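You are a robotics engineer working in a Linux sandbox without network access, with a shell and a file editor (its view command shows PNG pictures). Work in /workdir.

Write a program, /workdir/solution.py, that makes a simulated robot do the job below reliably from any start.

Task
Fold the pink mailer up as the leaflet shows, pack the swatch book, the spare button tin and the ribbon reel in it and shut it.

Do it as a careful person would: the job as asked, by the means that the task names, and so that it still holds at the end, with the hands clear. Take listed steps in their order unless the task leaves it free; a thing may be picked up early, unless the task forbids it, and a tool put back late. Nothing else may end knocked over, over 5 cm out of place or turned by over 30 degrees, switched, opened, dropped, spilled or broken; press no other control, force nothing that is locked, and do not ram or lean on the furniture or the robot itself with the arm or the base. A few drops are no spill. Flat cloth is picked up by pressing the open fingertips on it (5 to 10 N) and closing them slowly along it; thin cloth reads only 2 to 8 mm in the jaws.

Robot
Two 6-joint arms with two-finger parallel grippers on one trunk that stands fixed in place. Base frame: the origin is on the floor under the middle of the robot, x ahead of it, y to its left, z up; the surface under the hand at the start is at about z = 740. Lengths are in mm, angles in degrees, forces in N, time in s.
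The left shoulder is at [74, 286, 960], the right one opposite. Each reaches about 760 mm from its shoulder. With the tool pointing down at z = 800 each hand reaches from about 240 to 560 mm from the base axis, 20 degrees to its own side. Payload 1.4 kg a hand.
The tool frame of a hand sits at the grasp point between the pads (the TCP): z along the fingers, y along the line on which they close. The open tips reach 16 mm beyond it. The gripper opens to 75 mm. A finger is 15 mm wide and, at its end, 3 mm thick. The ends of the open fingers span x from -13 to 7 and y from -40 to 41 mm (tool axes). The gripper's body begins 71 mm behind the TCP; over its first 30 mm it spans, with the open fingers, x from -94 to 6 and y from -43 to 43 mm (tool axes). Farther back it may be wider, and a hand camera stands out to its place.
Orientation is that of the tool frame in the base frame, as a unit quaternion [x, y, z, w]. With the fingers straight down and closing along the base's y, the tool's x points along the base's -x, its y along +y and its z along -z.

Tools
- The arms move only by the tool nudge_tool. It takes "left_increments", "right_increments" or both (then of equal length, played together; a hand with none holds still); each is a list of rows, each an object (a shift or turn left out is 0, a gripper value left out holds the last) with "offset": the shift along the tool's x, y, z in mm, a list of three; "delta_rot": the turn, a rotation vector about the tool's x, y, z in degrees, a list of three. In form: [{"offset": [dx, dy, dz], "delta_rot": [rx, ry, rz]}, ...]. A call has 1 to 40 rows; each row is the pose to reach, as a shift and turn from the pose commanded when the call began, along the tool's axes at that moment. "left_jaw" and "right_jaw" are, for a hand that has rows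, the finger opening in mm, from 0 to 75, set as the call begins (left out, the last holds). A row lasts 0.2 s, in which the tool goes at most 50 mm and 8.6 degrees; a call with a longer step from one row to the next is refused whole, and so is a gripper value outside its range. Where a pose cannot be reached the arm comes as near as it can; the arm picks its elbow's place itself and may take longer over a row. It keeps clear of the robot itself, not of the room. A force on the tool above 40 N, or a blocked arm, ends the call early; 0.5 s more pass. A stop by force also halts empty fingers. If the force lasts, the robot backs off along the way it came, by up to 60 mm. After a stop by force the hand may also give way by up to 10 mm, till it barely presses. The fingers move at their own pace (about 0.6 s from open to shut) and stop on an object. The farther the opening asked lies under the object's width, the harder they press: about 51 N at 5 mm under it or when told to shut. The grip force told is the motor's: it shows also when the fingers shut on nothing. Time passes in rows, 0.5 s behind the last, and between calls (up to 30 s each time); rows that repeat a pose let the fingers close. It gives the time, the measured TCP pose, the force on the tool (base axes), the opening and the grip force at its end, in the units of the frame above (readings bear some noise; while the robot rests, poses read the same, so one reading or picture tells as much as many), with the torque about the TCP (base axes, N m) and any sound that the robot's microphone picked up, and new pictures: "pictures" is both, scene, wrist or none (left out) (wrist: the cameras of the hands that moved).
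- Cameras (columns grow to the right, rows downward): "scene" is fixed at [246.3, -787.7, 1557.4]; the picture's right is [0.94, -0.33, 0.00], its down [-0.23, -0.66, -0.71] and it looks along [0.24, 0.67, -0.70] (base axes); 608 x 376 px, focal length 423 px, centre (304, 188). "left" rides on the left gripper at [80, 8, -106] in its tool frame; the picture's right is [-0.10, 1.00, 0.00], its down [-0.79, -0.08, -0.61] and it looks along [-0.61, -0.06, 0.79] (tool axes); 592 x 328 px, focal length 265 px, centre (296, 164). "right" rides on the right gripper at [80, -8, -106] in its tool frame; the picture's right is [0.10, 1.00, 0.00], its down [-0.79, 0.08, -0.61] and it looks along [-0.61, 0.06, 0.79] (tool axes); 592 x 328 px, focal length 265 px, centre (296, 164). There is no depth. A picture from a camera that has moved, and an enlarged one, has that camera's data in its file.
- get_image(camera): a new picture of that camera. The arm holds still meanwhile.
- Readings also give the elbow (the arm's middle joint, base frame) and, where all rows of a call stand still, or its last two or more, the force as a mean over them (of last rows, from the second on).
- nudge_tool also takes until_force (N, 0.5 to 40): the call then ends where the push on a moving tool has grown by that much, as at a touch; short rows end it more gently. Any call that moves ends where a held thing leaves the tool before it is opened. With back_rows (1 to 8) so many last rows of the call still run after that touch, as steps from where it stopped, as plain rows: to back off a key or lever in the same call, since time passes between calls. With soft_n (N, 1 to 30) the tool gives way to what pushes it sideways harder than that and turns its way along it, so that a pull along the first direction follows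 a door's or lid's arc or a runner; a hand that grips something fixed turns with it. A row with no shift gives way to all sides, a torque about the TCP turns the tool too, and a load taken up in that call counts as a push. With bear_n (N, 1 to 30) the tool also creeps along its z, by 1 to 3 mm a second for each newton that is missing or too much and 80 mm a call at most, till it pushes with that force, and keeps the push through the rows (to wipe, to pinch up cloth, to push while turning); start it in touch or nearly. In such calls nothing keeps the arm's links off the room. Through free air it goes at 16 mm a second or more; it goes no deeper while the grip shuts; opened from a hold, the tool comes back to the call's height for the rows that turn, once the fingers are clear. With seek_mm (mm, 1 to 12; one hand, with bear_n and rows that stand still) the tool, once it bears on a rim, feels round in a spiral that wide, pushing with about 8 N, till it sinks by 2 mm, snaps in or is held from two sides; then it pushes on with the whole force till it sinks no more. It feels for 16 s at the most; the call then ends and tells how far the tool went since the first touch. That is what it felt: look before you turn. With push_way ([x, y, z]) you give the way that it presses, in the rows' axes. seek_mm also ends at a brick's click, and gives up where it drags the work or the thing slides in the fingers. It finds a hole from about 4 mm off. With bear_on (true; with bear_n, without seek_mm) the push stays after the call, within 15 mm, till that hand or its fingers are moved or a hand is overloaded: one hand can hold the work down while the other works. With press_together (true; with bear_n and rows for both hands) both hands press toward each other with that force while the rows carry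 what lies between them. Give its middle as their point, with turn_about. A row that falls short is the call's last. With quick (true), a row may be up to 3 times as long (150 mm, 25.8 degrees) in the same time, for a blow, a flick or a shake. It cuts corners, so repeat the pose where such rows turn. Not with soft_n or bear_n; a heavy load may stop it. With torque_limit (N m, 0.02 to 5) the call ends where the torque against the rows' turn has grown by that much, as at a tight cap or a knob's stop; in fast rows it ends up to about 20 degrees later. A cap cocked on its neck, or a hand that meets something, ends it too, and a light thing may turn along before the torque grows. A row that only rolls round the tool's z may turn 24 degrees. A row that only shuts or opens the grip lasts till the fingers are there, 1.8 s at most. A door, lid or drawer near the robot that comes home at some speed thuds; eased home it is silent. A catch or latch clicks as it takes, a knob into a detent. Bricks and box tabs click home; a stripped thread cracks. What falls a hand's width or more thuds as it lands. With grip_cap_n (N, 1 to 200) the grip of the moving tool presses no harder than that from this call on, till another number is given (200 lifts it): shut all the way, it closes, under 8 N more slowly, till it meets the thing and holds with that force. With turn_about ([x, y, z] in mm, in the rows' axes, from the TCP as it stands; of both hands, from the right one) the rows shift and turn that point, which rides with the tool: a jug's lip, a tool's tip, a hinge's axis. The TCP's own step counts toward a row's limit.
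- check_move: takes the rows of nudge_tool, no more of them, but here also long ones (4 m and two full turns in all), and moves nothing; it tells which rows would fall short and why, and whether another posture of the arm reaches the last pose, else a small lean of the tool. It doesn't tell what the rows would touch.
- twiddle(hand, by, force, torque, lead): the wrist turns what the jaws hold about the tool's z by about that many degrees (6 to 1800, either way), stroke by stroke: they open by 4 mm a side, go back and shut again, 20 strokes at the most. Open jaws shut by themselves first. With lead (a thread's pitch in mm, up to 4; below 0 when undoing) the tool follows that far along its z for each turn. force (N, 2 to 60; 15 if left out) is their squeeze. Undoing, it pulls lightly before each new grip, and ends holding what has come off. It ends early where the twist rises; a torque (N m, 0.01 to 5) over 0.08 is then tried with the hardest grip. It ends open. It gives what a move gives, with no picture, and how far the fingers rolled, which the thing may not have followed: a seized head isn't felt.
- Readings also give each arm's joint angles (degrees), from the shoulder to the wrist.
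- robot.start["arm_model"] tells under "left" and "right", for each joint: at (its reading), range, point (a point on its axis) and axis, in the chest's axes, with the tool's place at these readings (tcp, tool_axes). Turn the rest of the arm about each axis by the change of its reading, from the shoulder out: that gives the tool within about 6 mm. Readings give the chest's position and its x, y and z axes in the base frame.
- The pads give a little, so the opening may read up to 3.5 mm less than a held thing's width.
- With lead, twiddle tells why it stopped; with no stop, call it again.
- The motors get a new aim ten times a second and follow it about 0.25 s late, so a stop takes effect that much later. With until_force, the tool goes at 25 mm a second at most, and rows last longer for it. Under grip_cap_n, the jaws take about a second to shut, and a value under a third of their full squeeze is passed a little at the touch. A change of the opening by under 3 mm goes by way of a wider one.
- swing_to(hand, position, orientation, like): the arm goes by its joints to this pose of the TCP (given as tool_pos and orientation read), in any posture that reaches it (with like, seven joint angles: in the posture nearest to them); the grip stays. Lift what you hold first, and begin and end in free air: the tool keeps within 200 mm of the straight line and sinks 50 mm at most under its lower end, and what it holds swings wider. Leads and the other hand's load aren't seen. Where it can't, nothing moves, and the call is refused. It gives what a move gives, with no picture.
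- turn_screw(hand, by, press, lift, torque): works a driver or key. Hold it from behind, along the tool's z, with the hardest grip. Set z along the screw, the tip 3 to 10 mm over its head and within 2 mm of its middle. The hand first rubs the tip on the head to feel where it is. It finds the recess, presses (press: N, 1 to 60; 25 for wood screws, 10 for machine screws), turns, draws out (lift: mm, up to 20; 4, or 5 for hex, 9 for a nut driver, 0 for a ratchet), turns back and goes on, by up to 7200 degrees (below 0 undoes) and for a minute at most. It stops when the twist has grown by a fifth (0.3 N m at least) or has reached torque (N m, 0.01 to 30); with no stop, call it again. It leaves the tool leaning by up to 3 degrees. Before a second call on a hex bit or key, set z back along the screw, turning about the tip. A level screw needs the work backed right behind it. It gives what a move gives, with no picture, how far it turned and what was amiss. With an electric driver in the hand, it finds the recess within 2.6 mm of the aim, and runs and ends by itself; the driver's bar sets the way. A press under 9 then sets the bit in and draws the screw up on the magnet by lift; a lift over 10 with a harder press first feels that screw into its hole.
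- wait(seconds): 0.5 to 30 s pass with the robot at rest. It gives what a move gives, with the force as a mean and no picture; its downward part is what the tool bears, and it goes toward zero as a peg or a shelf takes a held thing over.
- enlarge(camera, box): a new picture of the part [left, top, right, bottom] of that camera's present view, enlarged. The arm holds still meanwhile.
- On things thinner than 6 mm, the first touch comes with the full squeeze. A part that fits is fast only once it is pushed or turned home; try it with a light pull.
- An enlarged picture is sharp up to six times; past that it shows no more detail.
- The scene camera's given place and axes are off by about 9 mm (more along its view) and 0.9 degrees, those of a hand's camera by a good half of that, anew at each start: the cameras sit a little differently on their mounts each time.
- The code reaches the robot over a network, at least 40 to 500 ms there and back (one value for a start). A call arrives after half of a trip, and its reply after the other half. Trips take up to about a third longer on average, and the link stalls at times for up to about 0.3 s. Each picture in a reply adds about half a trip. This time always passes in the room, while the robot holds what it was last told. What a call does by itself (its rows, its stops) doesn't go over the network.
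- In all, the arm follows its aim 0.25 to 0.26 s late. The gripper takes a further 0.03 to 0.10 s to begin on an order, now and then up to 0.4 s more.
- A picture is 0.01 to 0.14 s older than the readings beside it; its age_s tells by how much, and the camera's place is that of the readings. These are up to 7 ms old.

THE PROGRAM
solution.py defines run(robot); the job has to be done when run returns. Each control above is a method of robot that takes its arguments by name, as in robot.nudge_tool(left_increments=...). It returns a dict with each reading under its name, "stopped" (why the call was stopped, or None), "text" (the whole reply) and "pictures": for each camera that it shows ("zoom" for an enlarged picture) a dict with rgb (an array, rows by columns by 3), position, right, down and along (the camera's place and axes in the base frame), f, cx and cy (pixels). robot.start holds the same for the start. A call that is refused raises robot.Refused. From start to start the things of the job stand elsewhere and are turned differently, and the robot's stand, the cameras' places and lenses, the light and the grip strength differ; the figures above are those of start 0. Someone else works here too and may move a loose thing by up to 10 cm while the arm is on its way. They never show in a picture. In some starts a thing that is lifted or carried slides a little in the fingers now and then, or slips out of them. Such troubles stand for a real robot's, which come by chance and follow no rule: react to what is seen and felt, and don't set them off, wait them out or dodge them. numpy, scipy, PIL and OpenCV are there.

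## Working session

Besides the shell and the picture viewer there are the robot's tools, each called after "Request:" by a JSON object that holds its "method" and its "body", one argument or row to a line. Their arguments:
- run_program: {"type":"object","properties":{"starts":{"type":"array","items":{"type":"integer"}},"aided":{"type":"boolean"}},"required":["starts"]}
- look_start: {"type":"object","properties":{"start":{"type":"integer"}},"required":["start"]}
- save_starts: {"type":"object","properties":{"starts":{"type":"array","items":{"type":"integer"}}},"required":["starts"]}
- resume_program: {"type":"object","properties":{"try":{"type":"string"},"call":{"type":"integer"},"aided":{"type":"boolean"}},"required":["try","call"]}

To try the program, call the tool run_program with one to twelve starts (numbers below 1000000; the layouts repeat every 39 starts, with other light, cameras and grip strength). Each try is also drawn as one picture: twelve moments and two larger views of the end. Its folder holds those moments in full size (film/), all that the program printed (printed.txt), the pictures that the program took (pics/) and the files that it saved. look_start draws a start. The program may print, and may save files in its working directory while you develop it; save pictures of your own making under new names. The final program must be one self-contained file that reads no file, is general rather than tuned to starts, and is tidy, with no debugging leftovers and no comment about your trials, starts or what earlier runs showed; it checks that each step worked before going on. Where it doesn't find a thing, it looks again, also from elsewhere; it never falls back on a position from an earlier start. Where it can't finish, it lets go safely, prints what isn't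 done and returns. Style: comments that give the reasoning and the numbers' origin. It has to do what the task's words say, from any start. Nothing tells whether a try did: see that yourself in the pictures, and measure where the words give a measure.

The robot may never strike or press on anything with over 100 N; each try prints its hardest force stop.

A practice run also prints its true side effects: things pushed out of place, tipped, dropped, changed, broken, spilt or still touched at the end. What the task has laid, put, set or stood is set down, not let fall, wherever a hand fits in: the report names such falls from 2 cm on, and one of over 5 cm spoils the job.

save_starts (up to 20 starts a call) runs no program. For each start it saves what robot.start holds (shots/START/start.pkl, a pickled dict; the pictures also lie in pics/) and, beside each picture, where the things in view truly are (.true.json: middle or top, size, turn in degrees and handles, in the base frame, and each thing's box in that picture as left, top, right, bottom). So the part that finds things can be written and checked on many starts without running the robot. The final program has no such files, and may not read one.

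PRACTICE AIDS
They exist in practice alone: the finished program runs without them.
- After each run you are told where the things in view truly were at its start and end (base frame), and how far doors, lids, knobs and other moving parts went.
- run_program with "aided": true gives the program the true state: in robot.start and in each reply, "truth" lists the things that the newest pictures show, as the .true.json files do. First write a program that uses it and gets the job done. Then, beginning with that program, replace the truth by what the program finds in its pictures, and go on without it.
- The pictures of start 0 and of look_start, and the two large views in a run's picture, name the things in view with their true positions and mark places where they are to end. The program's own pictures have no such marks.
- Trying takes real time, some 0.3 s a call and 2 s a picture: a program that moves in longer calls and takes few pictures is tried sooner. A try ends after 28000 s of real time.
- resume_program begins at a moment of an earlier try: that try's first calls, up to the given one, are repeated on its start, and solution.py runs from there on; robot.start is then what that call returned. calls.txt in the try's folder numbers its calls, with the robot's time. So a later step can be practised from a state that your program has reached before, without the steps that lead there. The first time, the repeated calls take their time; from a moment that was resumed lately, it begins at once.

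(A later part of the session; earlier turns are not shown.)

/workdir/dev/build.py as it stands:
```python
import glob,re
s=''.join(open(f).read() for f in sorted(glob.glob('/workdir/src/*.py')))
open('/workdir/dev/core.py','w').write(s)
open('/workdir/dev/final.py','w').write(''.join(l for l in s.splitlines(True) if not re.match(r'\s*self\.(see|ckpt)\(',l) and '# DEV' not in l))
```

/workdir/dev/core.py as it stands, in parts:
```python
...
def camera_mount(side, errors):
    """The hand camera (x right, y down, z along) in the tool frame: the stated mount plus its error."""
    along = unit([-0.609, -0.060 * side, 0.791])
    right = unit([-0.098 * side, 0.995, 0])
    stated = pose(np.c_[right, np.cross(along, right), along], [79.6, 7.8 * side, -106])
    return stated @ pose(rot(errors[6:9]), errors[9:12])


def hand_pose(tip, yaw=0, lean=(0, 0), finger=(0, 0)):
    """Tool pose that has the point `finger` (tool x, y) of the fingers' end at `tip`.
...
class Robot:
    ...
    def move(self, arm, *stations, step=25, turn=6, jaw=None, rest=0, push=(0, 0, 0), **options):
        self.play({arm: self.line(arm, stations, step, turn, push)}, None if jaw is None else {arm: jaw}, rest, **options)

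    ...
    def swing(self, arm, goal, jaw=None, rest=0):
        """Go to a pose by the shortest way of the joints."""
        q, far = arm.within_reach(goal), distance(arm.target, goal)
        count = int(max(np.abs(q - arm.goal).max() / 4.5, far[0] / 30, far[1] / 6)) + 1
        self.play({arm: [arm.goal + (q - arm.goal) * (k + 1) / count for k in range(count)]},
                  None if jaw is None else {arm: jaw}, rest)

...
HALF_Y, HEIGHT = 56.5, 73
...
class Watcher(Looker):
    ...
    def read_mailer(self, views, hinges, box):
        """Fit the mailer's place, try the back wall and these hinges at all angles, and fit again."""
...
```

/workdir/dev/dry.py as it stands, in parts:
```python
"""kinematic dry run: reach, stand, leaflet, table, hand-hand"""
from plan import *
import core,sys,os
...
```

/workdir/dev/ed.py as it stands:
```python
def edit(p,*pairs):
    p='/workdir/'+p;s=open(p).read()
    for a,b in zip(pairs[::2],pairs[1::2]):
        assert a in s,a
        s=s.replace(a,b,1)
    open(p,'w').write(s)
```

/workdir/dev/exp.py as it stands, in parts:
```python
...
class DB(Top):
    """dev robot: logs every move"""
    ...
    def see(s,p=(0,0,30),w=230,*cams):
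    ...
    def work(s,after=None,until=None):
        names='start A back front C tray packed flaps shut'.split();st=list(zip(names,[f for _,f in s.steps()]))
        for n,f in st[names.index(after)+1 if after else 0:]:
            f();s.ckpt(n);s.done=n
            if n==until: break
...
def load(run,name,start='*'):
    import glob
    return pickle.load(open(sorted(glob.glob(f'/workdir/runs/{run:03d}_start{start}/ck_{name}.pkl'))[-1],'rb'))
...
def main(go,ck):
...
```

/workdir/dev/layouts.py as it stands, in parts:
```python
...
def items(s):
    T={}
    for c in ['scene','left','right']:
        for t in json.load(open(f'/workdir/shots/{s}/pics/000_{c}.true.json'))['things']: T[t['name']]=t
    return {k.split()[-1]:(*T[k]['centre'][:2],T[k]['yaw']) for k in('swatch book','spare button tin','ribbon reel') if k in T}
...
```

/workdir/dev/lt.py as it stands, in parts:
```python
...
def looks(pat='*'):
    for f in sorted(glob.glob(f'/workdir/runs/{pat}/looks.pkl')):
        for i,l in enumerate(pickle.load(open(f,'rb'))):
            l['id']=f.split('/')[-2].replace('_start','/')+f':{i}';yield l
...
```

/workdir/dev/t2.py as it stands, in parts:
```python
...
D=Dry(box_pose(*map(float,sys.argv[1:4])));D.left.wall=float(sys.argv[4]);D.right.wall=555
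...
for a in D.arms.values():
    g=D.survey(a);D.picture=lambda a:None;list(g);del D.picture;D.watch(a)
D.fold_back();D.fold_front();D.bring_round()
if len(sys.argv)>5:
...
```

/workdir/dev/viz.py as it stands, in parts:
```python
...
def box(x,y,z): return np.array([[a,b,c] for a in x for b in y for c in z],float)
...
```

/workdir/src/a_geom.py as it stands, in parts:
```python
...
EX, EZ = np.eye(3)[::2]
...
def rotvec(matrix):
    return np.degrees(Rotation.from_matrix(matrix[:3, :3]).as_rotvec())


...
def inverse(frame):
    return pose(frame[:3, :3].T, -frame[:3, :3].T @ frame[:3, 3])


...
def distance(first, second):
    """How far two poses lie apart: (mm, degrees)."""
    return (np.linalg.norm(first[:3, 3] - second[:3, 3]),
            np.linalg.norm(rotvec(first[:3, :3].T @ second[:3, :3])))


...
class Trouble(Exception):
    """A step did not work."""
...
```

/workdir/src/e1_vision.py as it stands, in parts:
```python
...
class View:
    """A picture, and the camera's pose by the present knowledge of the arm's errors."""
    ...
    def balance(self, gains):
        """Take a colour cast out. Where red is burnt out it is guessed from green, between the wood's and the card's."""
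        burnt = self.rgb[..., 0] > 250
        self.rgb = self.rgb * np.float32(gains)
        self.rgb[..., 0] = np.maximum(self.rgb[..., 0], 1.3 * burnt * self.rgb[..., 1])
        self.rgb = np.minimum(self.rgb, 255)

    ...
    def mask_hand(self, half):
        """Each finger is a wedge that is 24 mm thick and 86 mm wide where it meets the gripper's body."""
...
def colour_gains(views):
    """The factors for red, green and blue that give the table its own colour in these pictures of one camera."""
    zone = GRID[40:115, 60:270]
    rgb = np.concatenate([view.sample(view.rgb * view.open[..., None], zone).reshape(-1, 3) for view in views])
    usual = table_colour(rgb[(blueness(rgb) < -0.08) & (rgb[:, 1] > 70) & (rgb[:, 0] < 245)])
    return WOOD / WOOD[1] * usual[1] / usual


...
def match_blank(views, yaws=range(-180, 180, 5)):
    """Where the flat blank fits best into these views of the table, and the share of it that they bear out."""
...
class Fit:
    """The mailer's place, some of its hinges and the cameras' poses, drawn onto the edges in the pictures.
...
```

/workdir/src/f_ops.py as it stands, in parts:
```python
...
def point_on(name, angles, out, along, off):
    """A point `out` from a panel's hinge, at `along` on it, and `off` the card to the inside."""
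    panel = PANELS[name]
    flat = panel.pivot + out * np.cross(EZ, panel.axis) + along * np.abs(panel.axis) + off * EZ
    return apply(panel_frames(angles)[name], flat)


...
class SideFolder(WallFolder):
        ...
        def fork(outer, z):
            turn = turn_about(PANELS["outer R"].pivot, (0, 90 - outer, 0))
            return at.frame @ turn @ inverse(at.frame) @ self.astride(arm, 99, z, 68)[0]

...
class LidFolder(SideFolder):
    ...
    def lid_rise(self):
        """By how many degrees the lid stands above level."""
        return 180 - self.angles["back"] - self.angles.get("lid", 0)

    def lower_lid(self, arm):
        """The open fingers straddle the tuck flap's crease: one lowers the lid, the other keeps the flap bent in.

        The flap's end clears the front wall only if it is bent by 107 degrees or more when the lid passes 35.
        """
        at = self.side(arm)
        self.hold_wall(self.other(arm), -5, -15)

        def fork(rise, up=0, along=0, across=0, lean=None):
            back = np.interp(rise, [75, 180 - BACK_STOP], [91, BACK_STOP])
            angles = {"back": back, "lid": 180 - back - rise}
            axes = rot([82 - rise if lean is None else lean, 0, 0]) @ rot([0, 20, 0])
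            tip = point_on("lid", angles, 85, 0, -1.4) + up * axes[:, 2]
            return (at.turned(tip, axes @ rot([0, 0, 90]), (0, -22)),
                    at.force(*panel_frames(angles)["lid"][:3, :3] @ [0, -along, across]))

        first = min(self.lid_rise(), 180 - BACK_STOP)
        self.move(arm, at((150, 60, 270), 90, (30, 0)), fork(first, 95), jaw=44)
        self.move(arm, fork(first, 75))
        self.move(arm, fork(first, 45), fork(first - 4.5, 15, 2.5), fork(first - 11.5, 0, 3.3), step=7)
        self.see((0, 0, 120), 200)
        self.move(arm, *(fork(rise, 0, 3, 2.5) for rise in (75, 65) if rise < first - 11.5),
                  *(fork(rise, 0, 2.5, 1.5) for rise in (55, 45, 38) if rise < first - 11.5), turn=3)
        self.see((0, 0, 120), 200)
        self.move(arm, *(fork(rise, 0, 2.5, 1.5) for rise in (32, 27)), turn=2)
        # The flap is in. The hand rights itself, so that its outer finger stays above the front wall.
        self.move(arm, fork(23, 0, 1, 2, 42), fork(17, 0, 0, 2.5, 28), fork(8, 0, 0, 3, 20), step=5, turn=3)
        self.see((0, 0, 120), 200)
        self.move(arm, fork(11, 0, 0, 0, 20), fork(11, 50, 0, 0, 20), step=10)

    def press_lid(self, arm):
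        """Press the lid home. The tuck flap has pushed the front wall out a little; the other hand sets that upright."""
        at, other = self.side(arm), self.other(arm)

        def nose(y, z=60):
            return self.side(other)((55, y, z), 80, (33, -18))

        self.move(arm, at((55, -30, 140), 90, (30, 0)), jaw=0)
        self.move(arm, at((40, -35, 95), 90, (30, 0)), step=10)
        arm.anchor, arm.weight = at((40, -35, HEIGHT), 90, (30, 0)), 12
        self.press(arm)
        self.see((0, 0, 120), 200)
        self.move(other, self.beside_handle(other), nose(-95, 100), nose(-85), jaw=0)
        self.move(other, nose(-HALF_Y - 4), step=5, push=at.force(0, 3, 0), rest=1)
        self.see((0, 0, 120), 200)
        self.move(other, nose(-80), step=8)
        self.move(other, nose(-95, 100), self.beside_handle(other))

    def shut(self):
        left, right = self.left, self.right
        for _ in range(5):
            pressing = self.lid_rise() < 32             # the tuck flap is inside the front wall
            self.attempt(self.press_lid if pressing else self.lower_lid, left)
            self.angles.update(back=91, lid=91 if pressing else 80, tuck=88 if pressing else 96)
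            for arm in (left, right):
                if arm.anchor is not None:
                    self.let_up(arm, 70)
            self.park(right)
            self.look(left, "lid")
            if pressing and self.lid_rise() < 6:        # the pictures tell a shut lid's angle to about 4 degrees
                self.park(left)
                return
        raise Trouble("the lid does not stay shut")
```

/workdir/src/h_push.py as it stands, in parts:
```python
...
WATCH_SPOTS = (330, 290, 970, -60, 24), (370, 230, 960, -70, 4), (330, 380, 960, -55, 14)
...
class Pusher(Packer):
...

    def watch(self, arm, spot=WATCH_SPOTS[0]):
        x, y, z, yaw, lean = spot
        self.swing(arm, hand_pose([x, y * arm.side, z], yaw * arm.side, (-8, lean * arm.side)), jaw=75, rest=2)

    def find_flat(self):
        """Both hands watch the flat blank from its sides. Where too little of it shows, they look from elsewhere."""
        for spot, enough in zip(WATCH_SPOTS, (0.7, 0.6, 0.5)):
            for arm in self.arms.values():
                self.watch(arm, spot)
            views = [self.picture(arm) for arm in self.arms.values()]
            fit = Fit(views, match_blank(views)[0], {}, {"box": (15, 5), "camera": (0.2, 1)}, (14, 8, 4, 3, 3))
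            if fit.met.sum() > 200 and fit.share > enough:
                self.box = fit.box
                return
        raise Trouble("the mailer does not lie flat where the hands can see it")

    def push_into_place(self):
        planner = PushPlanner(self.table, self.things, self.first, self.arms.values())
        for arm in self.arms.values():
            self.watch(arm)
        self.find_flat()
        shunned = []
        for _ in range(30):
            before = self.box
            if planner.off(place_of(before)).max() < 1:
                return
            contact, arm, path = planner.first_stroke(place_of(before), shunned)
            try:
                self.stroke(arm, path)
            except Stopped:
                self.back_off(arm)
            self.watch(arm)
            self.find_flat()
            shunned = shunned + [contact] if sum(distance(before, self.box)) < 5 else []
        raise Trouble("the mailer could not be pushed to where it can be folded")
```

View /workdir/dev/214.png

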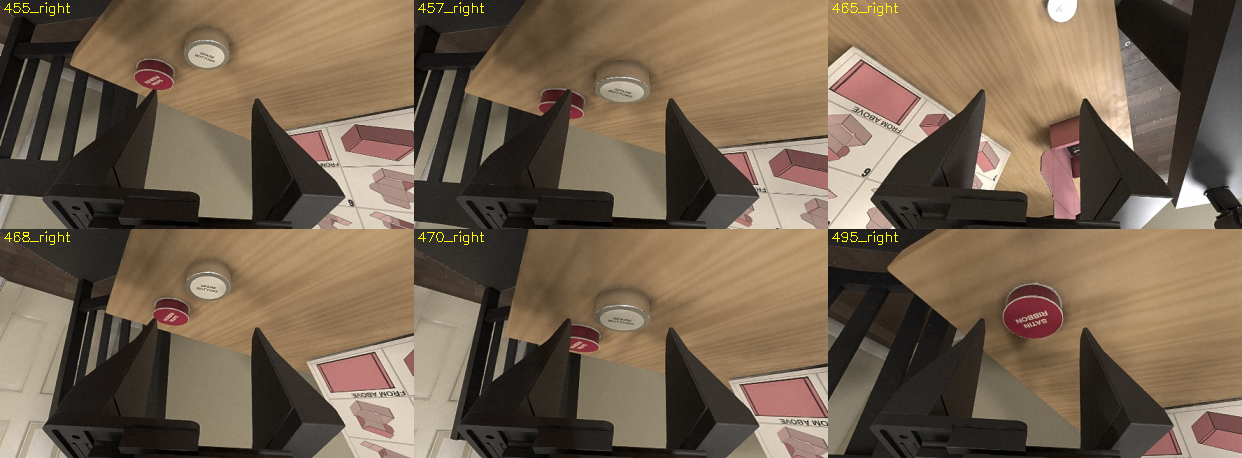

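```bash
cd /workdir; python3 - <<'E'
import sys;sys.path.insert(0,'/workdir/dev')
from ed import edit
edit('src/h_push.py',
'''    def watch(self, arm, spot=WATCH_SPOTS[0]):
        x, y, z, yaw, lean = spot
        self.swing(arm, hand_pose([x, y * arm.side, z], yaw * arm.side, (-8, lean * arm.side)), jaw=75, rest=2)
''','''    def watch(self, x, y, z, yaw, lean):
        for arm in self.arms.values():
            hand = hand_pose([x, y * arm.side, z], yaw * arm.side, (-8, lean * arm.side))
            if distance(arm.target, hand)[0] > 5:
                self.swing(arm, hand, jaw=75, rest=2)
''',
'''            for arm in self.arms.values():
                self.watch(arm, spot)
''','''            self.watch(*spot)
''',
'''                self.box = fit.box
                return
        raise Trouble("the mailer does not lie''','''                self.box = fit.box
                self.watch(*WATCH_SPOTS[0])             # there each hand is out of the other one's way
                return
        raise Trouble("the mailer does not lie''',
'''        for arm in self.arms.values():
            self.watch(arm)
        self.find_flat()
''','''        self.find_flat()
''',
'''            self.watch(arm)
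            self.find_flat()''','''            self.find_flat()''')
edit('src/f_ops.py',
'''        self.move(arm, fork(23, 0, 1, 2, 42), fork(17, 0, 0, 2.5, 28), fork(8, 0, 0, 3, 20), step=5, turn=3)
        self.see((0, 0, 120), 200)
        self.move(arm, fork(11, 0, 0, 0, 20), fork(11, 50, 0, 0, 20), step=10)
''','''        # The lid is pressed all the way: the farther its crease has been bent, the less it creeps back when let go.
        self.move(arm, fork(23, 0, 1, 2, 42), fork(17, 0, 0, 2.5, 28), fork(8, 0, 0, 3.5, 20), fork(-1, 0, 0, 8, 12),
                  step=5, turn=3)
        self.see((0, 0, 120), 200)
        self.move(arm, fork(2, 0, 0, 0, 12), fork(2, 65, 0, 0, 12), step=10)
''',
'''        self.move(arm, at((55, -30, 140), 90, (30, 0)), jaw=0)
        self.move(arm, at((40, -35, 95), 90, (30, 0)), step=10)
        arm.anchor, arm.weight = at((40, -35, HEIGHT), 90, (30, 0)), 12
''','''        def on_top(rise, up=0):
            return at(point_on("lid", {"back": 91, "lid": 89 - rise}, 90, 40, -1.4) + up * EZ, 90, (30, 0))

        first = max(self.lid_rise(), 10) + 4
        self.move(arm, on_top(first, 45), jaw=0)
        self.move(arm, *map(on_top, np.linspace(first, 10, 3)), step=10)
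        arm.anchor, arm.weight = at((40, -35, HEIGHT), 90, (30, 0)), 12
''',
'''            pressing = self.lid_rise() < 32             # the tuck flap is inside the front wall
''','''            # Its crease lifts a free lid by 43 degrees or more, so a lower one has its tuck flap inside the front wall.
            pressing = self.lid_rise() < 39
''')
edit('dev/t2.py',"del D.picture;D.watch(a)","del D.picture\nfor sp in (*WATCH_SPOTS,WATCH_SPOTS[0]): D.watch(*sp)")
E
python3 dev/build.py; python3 dev/lint.py; cd dev; SH=0 OTH=30 F=409,114,-8 python3 t2.py 409 114 -8 687 1 2>&1 | grep -E "watch|lower_lid|press_lid|shut|Error|Trace"; echo ---; git -C /workdir status 2>/dev/null | head -2; cat lt.py; cat lk.py | head -30
```

```text
unused ['run', '__init__', '__init__', '__init__', '__init__', '__init__', '__init__', '__init__', '__call__', '__init__']
attrs never read set()
undefined set()
long [] lines 2270
Traceback (most recent call last):
NameError: name 'EY' is not defined. Did you mean: 'EX'?
---
"""offline test of look(): lt.py [filter] ; prints errors"""
import sys,pickle,glob,time
from exp import *
def looks(pat='*'):
    for f in sorted(glob.glob(f'/workdir/runs/{pat}/looks.pkl')):
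        for i,l in enumerate(pickle.load(open(f,'rb'))):
            l['id']=f.split('/')[-2].replace('_start','/')+f':{i}';yield l
def overlay(view,box,angles,reach=4,sc=1):
    fr=placed_panels(box,angles);idx,pts,ac,off,found=trace_edges(view,pinkness(view.rgb),fr,reach)
    im=cv2.resize(view.rgb.astype('u1'),None,fx=sc,fy=sc,interpolation=cv2.INTER_CUBIC)
    for p,o,f in zip(view.project(pts),off,found):
        cv2.circle(im,tuple(np.round((p+.5)*sc*4).astype(int)),5,(0,255,0) if f and abs(o)<1.5 else (255,255,0) if f else (0,0,255),-1,cv2.LINE_AA,2)
    return im
def true_angles(l): return {k:v[0] for k,v in l['angles'].items()}
# lk.py scale cols run/start idx... -> dev/a.png of looks
import sys,pickle
from exp import *
from show import grid,rundir
from PIL import Image
a=sys.argv[1:];sc=float(a[0]);cols=int(a[1]);L=pickle.load(open(rundir(a[2])+'/looks.pkl','rb'));which=int(a[3]);ims=[];names=[]
for i in (map(int,a[4:]) if a[4:] else range(len(L))):
    l=L[i];V=pickle.loads(l['views']);ims.append(Image.fromarray(V[which].rgb.astype('u1')));names.append(f"{i} {l['arm']} {l['hinges']}")
grid(ims,names,'/workdir/dev/a.png',cols,sc)
```

```bash
cd /workdir/dev; grep -n "EY" ../src/*.py plan.py dry.py | head; sed -i 's/^from plan import \*/from plan import */' dry.py; grep -q "^EY" plan.py || sed -i '0,/^from core import \*/s//from core import *\nEY=np.array([0,1.,0])/' plan.py; head -4 plan.py; SH=0 OTH=30 F=409,114,-8 python3 t2.py 409 114 -8 687 1 2>&1 | grep -E "watch|lower_lid|press_lid|shut|Error|Trace"
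cat > t31.py <<'E'
from exp import *
import json
# find_flat on 201's pictures, cameras as stated
for a,b in (('208_left','209_right'),('216_left','217_right')):
    V=[]
    for n in (a,b):
        j=json.load(open(f'/workdir/runs/082_start201/pics/{n}.json'));j={k:np.array(v) if isinstance(v,list) else v for k,v in j.items()};j['rgb']=cv2.imread(f'/workdir/runs/082_start201/pics/{n}.png')[...,::-1]
        v=View(j);v.hand=v.camera@inverse(camera_mount(1 if 'left' in n else -1,np.zeros(40)));v.mask_hand(37.5);v.balance(colour_gains([v]));V.append(v)
    for mode in (1,0):
        out=[]
        for v in V:
            g=v.glare
            if not mode: v.glare=g&False
            f=Fit([v],match_blank([v])[0],{},{"box":(1e-3,1e-3),"camera":(4,25)},(24,16,10,6,4,3,3));out.append((int(f.met.sum()),round(f.share,2)));v.glare=g
        print(a,'glare' if mode else 'old',out)
E
python3 t31.py
cat > t32.py <<'E'
from lt import *
from multiprocessing import Pool
def one(l):
    V=pickle.loads(l['views']);n=max(v.glare.mean() for v in V)
    if n<0.01: return None
    B=DB.__new__(DB);B.angles=dict(l['prior'][1]);B.locked=l['locked'];res=[]
    for mode in (1,0):
        if not mode:
            for v in V: v.glare=v.glare&False
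        f=B.read_mailer(V,l['hinges'],l['prior'][0]);T=l['box']
        res.append((f.met.sum(),f.share,np.linalg.norm(f.box[:2,3]-T[:2,3]),abs(rotvec(inverse(T)@f.box)[2]),max([abs(f.angles[h]-l['angles'][h][0]) for h in l['hinges'] if l['angles'][h][1]>l['n']]+[0])))
    return l['id'],n,res
L=list(looks('07[47]_*'));print(len(L))
with Pool(4) as p: R=[r for r in p.map(one,L) if r]
A=np.array([r[2] for r in R]);print(len(R));np.set_printoptions(precision=2)
print('mean',A.mean(0));print('max',A.max(0));print('min share',A[:,:,1].min(0))
for r in R:
    if abs(r[2][0][2]-r[2][1][2])>1 or abs(r[2][0][4]-r[2][1][4])>3: print(r[0],round(r[1],2),np.array(r[2]).tolist())
E
nproc; time timeout 400 python3 t32.py
```

```text
from viz import *
np.set_printoptions(precision=1,suppress=True,linewidth=200)
def W(M,tip,yaw=0,lean=(0,0),finger=(0,0)): return M@hand_pose(tip,yaw+90,lean,finger)
def room_gap(cl):
Traceback (most recent call last):
NameError: name 'EY' is not defined. Did you mean: 'EX'?
208_left glare [(301, np.float64(0.85)), (314, np.float64(0.95))]
208_left old [(240, np.float64(0.68)), (316, np.float64(0.95))]
216_left glare [(245, np.float64(0.82)), (261, np.float64(0.89))]
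216_left old [(127, np.float64(0.42)), (263, np.float64(0.9))]
2
557
188
mean [[567.72   0.73   1.84   0.22   1.76]
 [566.34   0.72   1.8    0.22   1.75]]
max [[781.     0.95   4.98   1.07 108.04]
 [776.     0.96   4.82   1.27 108.02]]
min share [0.56 0.44]
077/94:1 0.1 [[455.0, 0.6082887700534759, 4.268697413669023, 0.5348243407582368, 108.03957293437203], [401.0, 0.5584958217270195, 0.2874289198301448, 0.12910748771117472, 108.02027627234973]]
real	2m26.997s
user	4m16.152s
sys	0m7.723s
```

```bash
cd /workdir/dev; sed -i '1s/.*/from viz import *\nimport builtins;builtins.EY=np.array([0,1.,0])/' plan.py; SH=0 OTH=30 F=409,114,-8 python3 t2.py 409 114 -8 687 1 2>&1 | grep -E -A3 "Error|Trace" | tail -12;  SH=0 OTH=30 F=409,114,-8 python3 t2.py 409 114 -8 687 1 2>&1 | grep -E "watch|lower_lid|press_lid|shut"; echo; SH=-30 OTH=30 F=409,60,-8 python3 t2.py 409 60 -8 570 1 2>&1 | grep -E "watch|lower_lid|press_lid|shut"
```

```text
swatch book 4.567568460059043
press_lid:1772 r room 7@[130. -70. 130.] q[  10.   35.   82.   81.   60. -105.]
press_lid:1776 r room 7@[130. -70. 130.] q[  10.   35.   82.   81.   60. -105.]
shut:1788 r room 8@[146. -83. 134.]

swatch book 8.194541991877127
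press_lid:1772 r room 3@[130. -70. 130.] q[   6.   37.   79.   85.   62. -110.]
press_lid:1776 r room 3@[130. -70. 130.] q[   6.   37.   79.   85.   62. -110.]
shut:1788 r room 5@[142. -82. 134.]
```

```bash
cd /workdir; python3 - <<'E'
import sys;sys.path.insert(0,'/workdir/dev')
from ed import edit
edit('src/f_ops.py','# Its crease lifts a free lid by 43 degrees or more, so a lower one has its tuck flap inside the front wall.','# A free lid springs up to 43 degrees or more, so a lower one has its tuck flap inside the front wall.')
E
python3 dev/build.py; cat > solution.py <<'E'
import sys; sys.path.insert(0,'/workdir/dev')
from exp import *
def go(B): B.work()
run=main(go,None)
E
```

```text
(no output)
```

Request:
{"method": "run_program", "body": {
  "starts": [197,201,87,94],
  "aided": true
}}

```text
start 197: the program ran to its end; ended at 1174 s after 630 calls; force stops 0; side effects: none; picture: runs/083_start197/film.png
truly, at the start (base frame, mm): pink mailer middle [360.0, 117.0, 741.0], turned -78.0 degrees; swatch book middle [403.0, 454.0, 748.0], turned -42.0 degrees; pink mailer inside top [364.0, 118.0, 743.0], turned -78.0 degrees; spare button tin middle [284.0, -92.0, 748.0], turned -62.0 degrees; ribbon reel middle [473.0, -288.0, 748.0], turned 83.0 degrees; pink mailer left outer wall middle [333.0, 244.0, 741.0], turned to -0.0 degrees (shut 90.0, open 0.0); pink mailer left wall top middle [325.0, 283.0, 741.0], turned to 0.0 degrees (shut 90.0, open 0.0); pink mailer left back ear middle [426.0, 248.0, 741.0], turned to 0.0 degrees (shut 90.0, open 0.0); pink mailer left inner wall middle [317.0, 321.0, 741.0], turned to 0.0 degrees (shut 90.0, open 0.0); pink mailer left front ear middle [247.0, 211.0, 741.0], turned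 to -0.0 degrees (shut 90.0, open 0.0); pink mailer back wall middle [451.0, 136.0, 741.0], turned to -0.0 degrees (shut 90.0, open 0.0); pink mailer left lid wing middle [518.0, 261.0, 741.0], turned to 0.0 degrees (shut 90.0, open 0.0); pink mailer front wall middle [269.0, 98.0, 741.0], turned to -0.0 degrees (shut 90.0, open 0.0); pink mailer right front ear middle [294.0, -15.0, 741.0], turned to -0.0 degrees (shut 90.0, open 0.0); pink mailer lid middle [540.0, 154.0, 741.0], turned to -0.0 degrees (shut 90.0, open 0.0); pink mailer right wall top middle [394.0, -49.0, 741.0], turned to 0.0 degrees (shut 90.0, open 0.0)
truly, at the end (base frame, mm): pink mailer middle [368.0, -41.0, 741.0], turned -50.0 degrees; pink mailer right front ear middle [401.0, -130.0, 777.0], turned to 89.5 degrees (shut 90.0, open 0.0); pink mailer right wall top middle [426.0, -110.0, 815.0], turned to 83.2 degrees (shut 90.0, open 0.0); pink mailer right outer wall middle [428.0, -112.0, 778.0], turned to 89.7 degrees (shut 90.0, open 0.0); pink mailer right inner wall middle [423.0, -107.0, 779.0], turned to 96.2 degrees (shut 90.0, open 0.0); pink mailer right lid wing middle [421.0, -102.0, 785.0], turned to 91.8 degrees (shut 90.0, open 0.0); pink mailer front wall middle [324.0, -77.0, 778.0], turned to 89.3 degrees (shut 90.0, open 0.0); pink mailer tuck flap middle [326.0, -75.0, 777.0], turned to 88.3 degrees (shut 90.0, open 0.0); pink mailer lid middle [368.0, -41.0, 812.0], turned to 91.4 degrees (shut 90.0, open 0.0); pink mailer left wall top middle [310.0, 28.0, 815.0], turned to 82.7 degrees (shut 90.0, open 0.0); leaflet middle [693.0, -225.0, 873.0], turned -103.0 degrees; pink mailer left outer wall middle [308.0, 31.0, 778.0], turned to 89.7 degrees (shut 90.0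, open 0.0); pink mailer left lid wing middle [317.0, 23.0, 785.0], turned to 91.7 degrees (shut 90.0, open 0.0); pink mailer left inner wall middle [312.0, 25.0, 779.0], turned to 96.7 degrees (shut 90.0, open 0.0); pink mailer back wall middle [410.0, -5.0, 778.0], turned to 91.0 degrees (shut 90.0, open 0.0)
truly, parts that move: pink mailer left outer wall turns from 90 (shut) to 0 (open) degrees: -0 at the start, -0.1 to 90.3 on the way, 89.7 at the end; pink mailer left wall top turns from 90 (shut) to 0 (open) degrees: 0 at the start, 0 to 99.2 on the way, 82.7 at the end; pink mailer left back ear turns from 90 (shut) to 0 (open) degrees: 0 at the start, -47 to 172 on the way, 89.5 at the end; pink mailer left inner wall turns from 90 (shut) to 0 (open) degrees: 0 at the start, 0 to 105.1 on the way, 96.7 at the end; pink mailer left front ear turns from 90 (shut) to 0 (open) degrees: -0 at the start, -31.6 to 172 on the way, 89.5 at the end; pink mailer back wall turns from 90 (shut) to 0 (open) degrees: -0 at the start, -0 to 152.4 on the way, 91 at the end; pink mailer left lid wing turns from 90 (shut) to 0 (open) degrees: 0 at the start, 0 to 171.8 on the way, 91.7 at the end; pink mailer front wall turns from 90 (shut) to 0 (open) degrees: -0 at the start, -0 to 148.4 on the way, 89.3 at the end
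reached shut

start 201: the program ran to its end; ended at 1318 s after 581 calls; force stops 0; side effects: none; picture: runs/083_start201/film.png
truly, at the start (base frame, mm): pink mailer middle [420.0, -69.0, 741.0], turned -56.0 degrees; swatch book middle [352.0, 321.0, 748.0], turned -46.0 degrees; pink mailer inside top [423.0, -67.0, 743.0], turned -56.0 degrees; spare button tin middle [318.0, -422.0, 748.0], turned 166.0 degrees; ribbon reel middle [492.0, -421.0, 748.0], turned 71.0 degrees; pink mailer left front ear middle [280.0, -25.0, 741.0], turned to -0.0 degrees (shut 90.0, open 0.0); pink mailer left wall top middle [325.0, 72.0, 741.0], turned to 0.0 degrees (shut 90.0, open 0.0); pink mailer left outer wall middle [347.0, 38.0, 741.0], turned to -0.0 degrees (shut 90.0, open 0.0); pink mailer left inner wall middle [303.0, 104.0, 741.0], turned to 0.0 degrees (shut 90.0, open 0.0); pink mailer front wall middle [343.0, -121.0, 741.0], turned to -0.0 degrees (shut 90.0, open 0.0); pink mailer left back ear middle [431.0, 77.0, 741.0], turned to 0.0 degrees (shut 90.0, open 0.0); pink mailer right front ear middle [408.0, -216.0, 741.0], turned to -0.0 degrees (shut 90.0, open 0.0); pink mailer back wall middle [497.0, -17.0, 741.0], turned to -0.0 degrees (shut 90.0, open 0.0); pink mailer left lid wing middle [511.0, 124.0, 741.0], turned to 0.0 degrees (shut 90.0, open 0.0); pink mailer right outer wall middle [493.0, -177.0, 741.0], turned to -0.0 degrees (shut 90.0, open 0.0); pink mailer right wall top middle [515.0, -210.0, 741.0], turned to 0.0 degrees (shut 90.0, open 0.0)
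truly, at the end (base frame, mm): pink mailer right front ear middle [385.0, -129.0, 777.0], turned to 89.6 degrees (shut 90.0, open 0.0); pink mailer right wall top middle [410.0, -109.0, 815.0], turned to 81.4 degrees (shut 90.0, open 0.0); pink mailer right outer wall middle [412.0, -112.0, 778.0], turned to 89.7 degrees (shut 90.0, open 0.0); pink mailer right inner wall middle [408.0, -106.0, 780.0], turned to 98.0 degrees (shut 90.0, open 0.0); pink mailer right lid wing middle [405.0, -100.0, 785.0], turned to 94.4 degrees (shut 90.0, open 0.0); pink mailer front wall middle [309.0, -75.0, 778.0], turned to 89.3 degrees (shut 90.0, open 0.0); pink mailer tuck flap middle [311.0, -73.0, 777.0], turned to 88.3 degrees (shut 90.0, open 0.0); pink mailer lid middle [353.0, -39.0, 812.0], turned to 91.4 degrees (shut 90.0, open 0.0); pink mailer left wall top middle [296.0, 30.0, 815.0], turned to 83.0 degrees (shut 90.0, open 0.0); pink mailer left outer wall middle [294.0, 33.0, 778.0], turned to 89.7 degrees (shut 90.0, open 0.0); pink mailer left inner wall middle [298.0, 28.0, 779.0], turned to 96.4 degrees (shut 90.0, open 0.0); pink mailer left lid wing middle [304.0, 24.0, 785.0], turned to 94.2 degrees (shut 90.0, open 0.0); pink mailer back wall middle [396.0, -4.0, 778.0], turned to 91.0 degrees (shut 90.0, open 0.0)
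truly, parts that move: pink mailer left front ear turns from 90 (shut) to 0 (open) degrees: -0 at the start, -41.7 to 172 on the way, 89.5 at the end; pink mailer left wall top turns from 90 (shut) to 0 (open) degrees: 0 at the start, -0.1 to 99.3 on the way, 83 at the end; pink mailer left outer wall turns from 90 (shut) to 0 (open) degrees: -0 at the start, -0.3 to 90.4 on the way, 89.7 at the end; pink mailer left inner wall turns from 90 (shut) to 0 (open) degrees: 0 at the start, 0 to 98.6 on the way, 96.4 at the end; pink mailer front wall turns from 90 (shut) to 0 (open) degrees: -0 at the start, -0 to 150.9 on the way, 89.3 at the end; pink mailer left back ear turns from 90 (shut) to 0 (open) degrees: 0 at the start, -47.8 to 172 on the way, 89.5 at the end; pink mailer right front ear turns from 90 (shut) to 0 (open) degrees: -0 at the start, -41.7 to 172 on the way, 89.6 at the end; pink mailer back wall turns from 90 (shut) to 0 (open) degrees: -0 at the start, -0 to 154 on the way, 91 at the end
reached shut

start 87: the program ran to its end; ended at 1210 s after 608 calls; force stops 0; side effects: none; picture: runs/083_start87/film.png
truly, at the start (base frame, mm): pink mailer middle [285.0, 12.0, 741.0], turned -100.0 degrees; swatch book middle [472.0, 306.0, 748.0], turned 27.0 degrees; pink mailer inside top [289.0, 11.0, 743.0], turned -100.0 degrees; spare button tin middle [467.0, -245.0, 748.0], turned 173.0 degrees; ribbon reel middle [328.0, -317.0, 748.0], turned 107.0 degrees; pink mailer right inner wall middle [249.0, -194.0, 741.0], turned to 0.0 degrees (shut 90.0, open 0.0); pink mailer right wall top middle [256.0, -156.0, 741.0], turned to 0.0 degrees (shut 90.0, open 0.0); pink mailer right back ear middle [355.0, -118.0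, 741.0], turned to 0.0 degrees (shut 90.0, open 0.0); pink mailer right outer wall middle [263.0, -116.0, 741.0], turned to -0.0 degrees (shut 90.0, open 0.0); pink mailer left outer wall middle [308.0, 140.0, 741.0], turned to -0.0 degrees (shut 90.0, open 0.0); pink mailer left wall top middle [315.0, 179.0, 741.0], turned to 0.0 degrees (shut 90.0, open 0.0); pink mailer right lid wing middle [447.0, -128.0, 741.0], turned to 0.0 degrees (shut 90.0, open 0.0); pink mailer left back ear middle [396.0, 109.0, 741.0], turned to 0.0 degrees (shut 90.0, open 0.0); pink mailer left inner wall middle [322.0, 217.0, 741.0], turned to 0.0 degrees (shut 90.0, open 0.0); pink mailer left front ear middle [215.0, 141.0, 741.0], turned to -0.0 degrees (shut 90.0, open 0.0); pink mailer back wall middle [377.0, -5.0, 741.0], turned to -0.0 degrees (shut 90.0, open 0.0)
truly, at the end (base frame, mm): pink mailer middle [369.0, -35.0, 741.0], turned -49.0 degrees; pink mailer right front ear middle [403.0, -124.0, 777.0], turned to 89.5 degrees (shut 90.0, open 0.0); pink mailer right wall top middle [427.0, -104.0, 815.0], turned to 82.3 degrees (shut 90.0, open 0.0); pink mailer right outer wall middle [430.0, -106.0, 778.0], turned to 89.7 degrees (shut 90.0, open 0.0); pink mailer right inner wall middle [425.0, -101.0, 779.0], turned to 97.1 degrees (shut 90.0, open 0.0); pink mailer right lid wing middle [423.0, -96.0, 785.0], turned to 92.5 degrees (shut 90.0, open 0.0); pink mailer front wall middle [325.0, -73.0, 778.0], turned to 89.3 degrees (shut 90.0, open 0.0); pink mailer tuck flap middle [328.0, -71.0, 777.0], turned to 88.3 degrees (shut 90.0, open 0.0); pink mailer lid middle [369.0, -35.0, 812.0], turned to 91.4 degrees (shut 90.0, open 0.0); pink mailer left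 wall top middle [310.0, 33.0, 815.0], turned to 80.8 degrees (shut 90.0, open 0.0); pink mailer left outer wall middle [308.0, 36.0, 778.0], turned to 89.7 degrees (shut 90.0, open 0.0); pink mailer left inner wall middle [312.0, 30.0, 780.0], turned to 98.6 degrees (shut 90.0, open 0.0); pink mailer left lid wing middle [317.0, 27.0, 785.0], turned to 92.1 degrees (shut 90.0, open 0.0); leaflet middle [727.0, -266.0, 873.0], turned -90.0 degrees; pink mailer back wall middle [411.0, 1.0, 778.0], turned to 91.0 degrees (shut 90.0, open 0.0)
truly, parts that move: pink mailer right inner wall turns from 90 (shut) to 0 (open) degrees: 0 at the start, 0 to 105.4 on the way, 97.1 at the end; pink mailer right wall top turns from 90 (shut) to 0 (open) degrees: 0 at the start, -0.1 to 99.3 on the way, 82.3 at the end; pink mailer right back ear turns from 90 (shut) to 0 (open) degrees: 0 at the start, -43.9 to 172 on the way, 89.5 at the end; pink mailer right outer wall turns from 90 (shut) to 0 (open) degrees: -0 at the start, -0.2 to 90.4 on the way, 89.7 at the end; pink mailer left outer wall turns from 90 (shut) to 0 (open) degrees: -0 at the start, -0.2 to 90.3 on the way, 89.7 at the end; pink mailer left wall top turns from 90 (shut) to 0 (open) degrees: 0 at the start, 0 to 99.4 on the way, 80.8 at the end; pink mailer right lid wing turns from 90 (shut) to 0 (open) degrees: 0 at the start, 0 to 172 on the way, 92.5 at the end; pink mailer left back ear turns from 90 (shut) to 0 (open) degrees: 0 at the start, -43.9 to 172 on the way, 89.5 at the end
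reached shut

start 94: the program ran to its end; ended at 1127 s after 572 calls; force stops 0; side effects: none; picture: runs/083_start94/film.png
truly, at the start (base frame, mm): pink mailer middle [399.0, 109.0, 741.0], turned -14.0 degrees; swatch book middle [300.0, 452.0, 748.0], turned 52.0 degrees; pink mailer inside top [400.0, 113.0, 743.0], turned -14.0 degrees; spare button tin middle [408.0, -145.0, 748.0], turned -2.0 degrees; ribbon reel middle [335.0, -71.0, 748.0], turned -163.0 degrees; pink mailer front wall middle [376.0, 19.0, 741.0], turned to 0.0 degrees (shut 90.0, open 0.0); pink mailer left front ear middle [264.0, 49.0, 741.0], turned to -0.0 degrees (shut 90.0, open 0.0); pink mailer left back ear middle [309.0, 226.0, 741.0], turned to 0.0 degrees (shut 90.0, open 0.0); pink mailer right front ear middle [488.0, -8.0, 741.0], turned to -0.0 degrees (shut 90.0, open 0.0); pink mailer left lid wing middle [338.0, 314.0, 741.0], turned to 0.0 degrees (shut 90.0, open 0.0); pink mailer left outer wall middle [273.0, 141.0, 741.0], turned to -0.0 degrees (shut 90.0, open 0.0); pink mailer left wall top middle [234.0, 151.0, 741.0], turned to 0.0 degrees (shut 90.0, open 0.0); pink mailer back wall middle [421.0, 200.0, 741.0], turned to -0.0 degrees (shut 90.0, open 0.0); pink mailer left inner wall middle [196.0, 161.0, 741.0], turned to 0.0 degrees (shut 90.0, open 0.0); pink mailer lid middle [444.0, 288.0, 741.0], turned to -0.0 degrees (shut 90.0, open 0.0); pink mailer right outer wall middle [525.0, 77.0, 741.0], turned to -0.0 degrees (shut 90.0, open 0.0)
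truly, at the end (base frame, mm): pink mailer middle [359.0, -36.0, 741.0], turned -50.0 degrees; pink mailer right front ear middle [393.0, -126.0, 777.0], turned to 89.5 degrees (shut 90.0, open 0.0); leaflet middle [624.0, -270.0, 873.0], turned -91.0 degrees; pink mailer right wall top middle [417.0, -105.0, 815.0], turned to 81.5 degrees (shut 90.0, open 0.0); pink mailer right outer wall middle [419.0, -108.0, 778.0], turned to 89.7 degrees (shut 90.0, open 0.0); pink mailer right inner wall middle [414.0, -102.0, 780.0], turned to 97.9 degrees (shut 90.0, open 0.0); pink mailer right lid wing middle [412.0, -97.0, 785.0], turned to 92.4 degrees (shut 90.0, open 0.0); pink mailer front wall middle [315.0, -73.0, 778.0], turned to 89.4 degrees (shut 90.0, open 0.0); pink mailer tuck flap middle [317.0, -71.0, 777.0], turned to 88.2 degrees (shut 90.0, open 0.0); pink mailer lid middle [359.0, -36.0, 812.0], turned to 91.4 degrees (shut 90.0, open 0.0); pink mailer left wall top middle [300.0, 32.0, 815.0], turned to 83.8 degrees (shut 90.0, open 0.0); pink mailer left outer wall middle [298.0, 35.0, 778.0], turned to 89.7 degrees (shut 90.0, open 0.0); pink mailer left inner wall middle [303.0, 30.0, 779.0], turned to 95.6 degrees (shut 90.0, open 0.0); pink mailer left lid wing middle [308.0, 26.0, 785.0], turned to 92.9 degrees (shut 90.0, open 0.0); pink mailer back wall middle [401.0, 0.0, 778.0], turned to 91.0 degrees (shut 90.0, open 0.0)
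truly, parts that move: pink mailer front wall turns from 90 (shut) to 0 (open) degrees: 0 at the start, 0 to 148 on the way, 89.4 at the end; pink mailer left front ear turns from 90 (shut) to 0 (open) degrees: -0 at the start, -30.2 to 170.8 on the way, 89.5 at the end; pink mailer left back ear turns from 90 (shut) to 0 (open) degrees: 0 at the start, -45.9 to 172 on the way, 89.5 at the end; pink mailer right front ear turns from 90 (shut) to 0 (open) degrees: -0 at the start, -30.2 to 172 on the way, 89.5 at the end; pink mailer left lid wing turns from 90 (shut) to 0 (open) degrees: 0 at the start, 0 to 172 on the way, 92.9 at the end; pink mailer left outer wall turns from 90 (shut) to 0 (open) degrees: -0 at the start, -0.3 to 90.4 on the way, 89.7 at the end; pink mailer left wall top turns from 90 (shut) to 0 (open) degrees: 0 at the start, 0 to 99.4 on the way, 83.8 at the end; pink mailer back wall turns from 90 (shut) to 0 (open) degrees: -0 at the start, -0 to 153.5 on the way, 91 at the end
reached shut
```

```bash
cd /workdir; cp dev/final.py solution.py; for d in runs/083_*; do echo "== $d"; grep -E "TROUBLE|AGAIN" $d/log.txt; sed -n '/CKPT flaps/,$p' $d/log.txt | grep -E "SEE|LOOK" | sed -E 's/SEE [0-9]+: box//; s/LOOK.*met/L/; s/(R|L)(wing|inner|top)=-?[0-9]+//g' | tr -s ' ' | tr '\n' '|'; echo; done | cut -c1-700;  sed -n '/CKPT flaps/,$p' runs/083_start197/log.txt | cut -c1-130
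```

```text
== runs/083_start197
   AGAIN swatch book
   AGAIN ribbon reel
   AGAIN ribbon reel
 370 -43 741 -50.0 0 lid=14 tuck=122 RbackE=91| 370 -43 741 -50.0 0 lid=49 tuck=125| 370 -43 741 -50.0 0 front=84 lid=88 tuck=91| 369 -43 741 -50.0 0 back=91 lid=83 tuck=94| L 623 0.71 {'lid': (83, 83)}| 367 -41 741 -50.0 0 lid=91 tuck=88| 368 -41 741 -50.0 0 front=89| 368 -41 741 -50.0 0| L 750 0.72 {'lid': (90, 91)}|
== runs/083_start201
 353 -39 741 -51.0 0 back=86 RbackE=91 lid=12 tuck=114| 353 -39 741 -51.0 0 lid=54 tuck=118| 353 -39 741 -51.0 0 front=89 lid=91 tuck=88| 353 -39 741 -51.0 0 back=91| L 705 0.68 {'lid': (91, 91)}| 353 -39 741 -51.0 0| 353 -39 741 -51.0 0| 353 -39 741 -51.0 0| L 629 0.64 {'lid': (90, 91)}|
== runs/083_start87
   AGAIN swatch book
 370 -36 741 -50.0 0 RbackE=91 lid=15 tuck=117| 370 -36 741 -50.0 0 lid=54 tuck=120| 370 -36 741 -50.0 0 lid=88 front=83 tuck=91| 369 -36 741 -49.0 0 back=91 lid=87 tuck=92| L 662 0.73 {'lid': (87, 87)}| 369 -35 741 -49.0 0 lid=91 tuck=88| 369 -35 741 -49.0 0 front=89| 369 -35 741 -49.0 0| L 738 0.71 {'lid': (90, 91)}|
== runs/083_start94
   AGAIN ribbon reel
 362 -38 741 -50.0 0 lid=12 tuck=117| 362 -38 741 -50.0 0 lid=54 tuck=120| 362 -38 741 -50.0 0 front=83 lid=88 tuck=91| 361 -38 741 -49.0 0 back=91 lid=86 tuck=93| L 661 0.74 {'lid': (86, 86)}| 358 -36 741 -50.0 0 lid=92 tuck=88| 359 -36 741 -50.0 0 front=89 | 359 -36 741 -50.0 0 lid=91| L 765 0.74 {'lid': (90, 91)}|
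CKPT flaps 593
[594] r 102,-11,110 off 2,-1,-0 F -0.2,0.4,-0.2 o0 
[595] r 92,-7,84 off 2,-2,2 F -0.4,0.4,-0.8 o0 
[596] r 93,-10,75 off 3,-3,1 F -0.6,0.8,-12.2 o0 
[597] l -33,73,249 off -1,-3,0 F -0.3,0.2,0.6 o44 
[598] l -27,72,231 off -2,1,1 F 0.0,-0.1,-0.1 o44 
[599] l -13,32,152 off -13,1,-6 F 1.1,0.3,-2.3 o44 
   SEE 600: box 370 -43 741 -50.0 0 lid=14 tuck=122 RbackE=91
[601] l -11,-21,110 off -11,6,-1 F 1.9,0.3,-1.6 o44 
   SEE 602: box 370 -43 741 -50.0 0 lid=49 tuck=125
[603] l -11,-25,94 off -11,8,-1 F 2.2,0.4,-1.7 o44 
[604] l -10,-40,70 off -8,11,2 F 1.5,-1.3,-9.6 o43 
   SEE 605: box 370 -43 741 -50.0 0 front=84 lid=88 tuck=91
[606] l -23,-61,130 off -1,3,-3 F 0.0,-0.6,-0.5 o44 
[607] r 91,-8,81 off 0,-2,-1 F 0.1,0.0,-0.0 o0 
[608] r 91,-7,141 off 1,0,-3 F 0.2,-0.2,0.5 o0 
[609] r 260,-250,186 off -1,0,-2 F -0.3,0.1,1.1 o0 
[610] l -192,114,230 off 0,1,2 F 0.9,-0.1,-1.5 o75 
   SEE 613: box 369 -43 741 -50.0 0 back=91 lid=83 tuck=94
   LOOK left [355.  -42.1 -49.6] prior off [-1.4  2.5] err [-2.9  1.4] -0.2 met 623 0.71 {'lid': (83, 83)}
[614] l -41,-33,142 off -1,-1,0 F 0.5,0.1,-0.4 o0 
[615] l -40,-33,90 off -0,0,0 F 0.0,-0.1,-0.1 o0 
[616] l -52,-36,72 off -4,-2,3 F 3.3,0.2,-15.3 o0 
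   SEE 617: box 367 -41 741 -50.0 0 lid=91 tuck=88
[618] r 56,-87,59 off 1,-2,-1 F -0.1,-0.1,-0.0 o0 
[619] r 57,-60,61 off 2,1,1 F -0.4,2.9,-0.9 o0 
   SEE 620: box 368 -41 741 -50.0 0 front=89
[621] r 53,-83,59 off -2,-3,-1 F 0.1,-0.0,0.8 o0 
[622] r 127,-69,130 off -3,1,-0 F 0.4,-0.3,1.4 o0 
[623] l -49,-32,76 off -1,2,-1 F 0.0,-0.3,-0.2 o0 
[624] l -48,-32,137 off -0,2,-1 F -0.2,-0.4,0.3 o0 
[625] r 259,-250,187 off -1,1,-1 F -0.0,0.0,0.0 o0 
[626] l -190,114,228 off -0,-2,-0 F -0.5,0.2,1.1 o75 
   SEE 629: box 368 -41 741 -50.0 0
   LOOK left [353.9 -39.8 -49.8] prior off [-0.4  0.8] err [-2.1  1.2] -0.3 met 750 0.72 {'lid': (90, 91)}
[630] l -348,263,189 off 2,1,0 F -0.0,0.0,-0.5 o75 
CKPT shut 630
```

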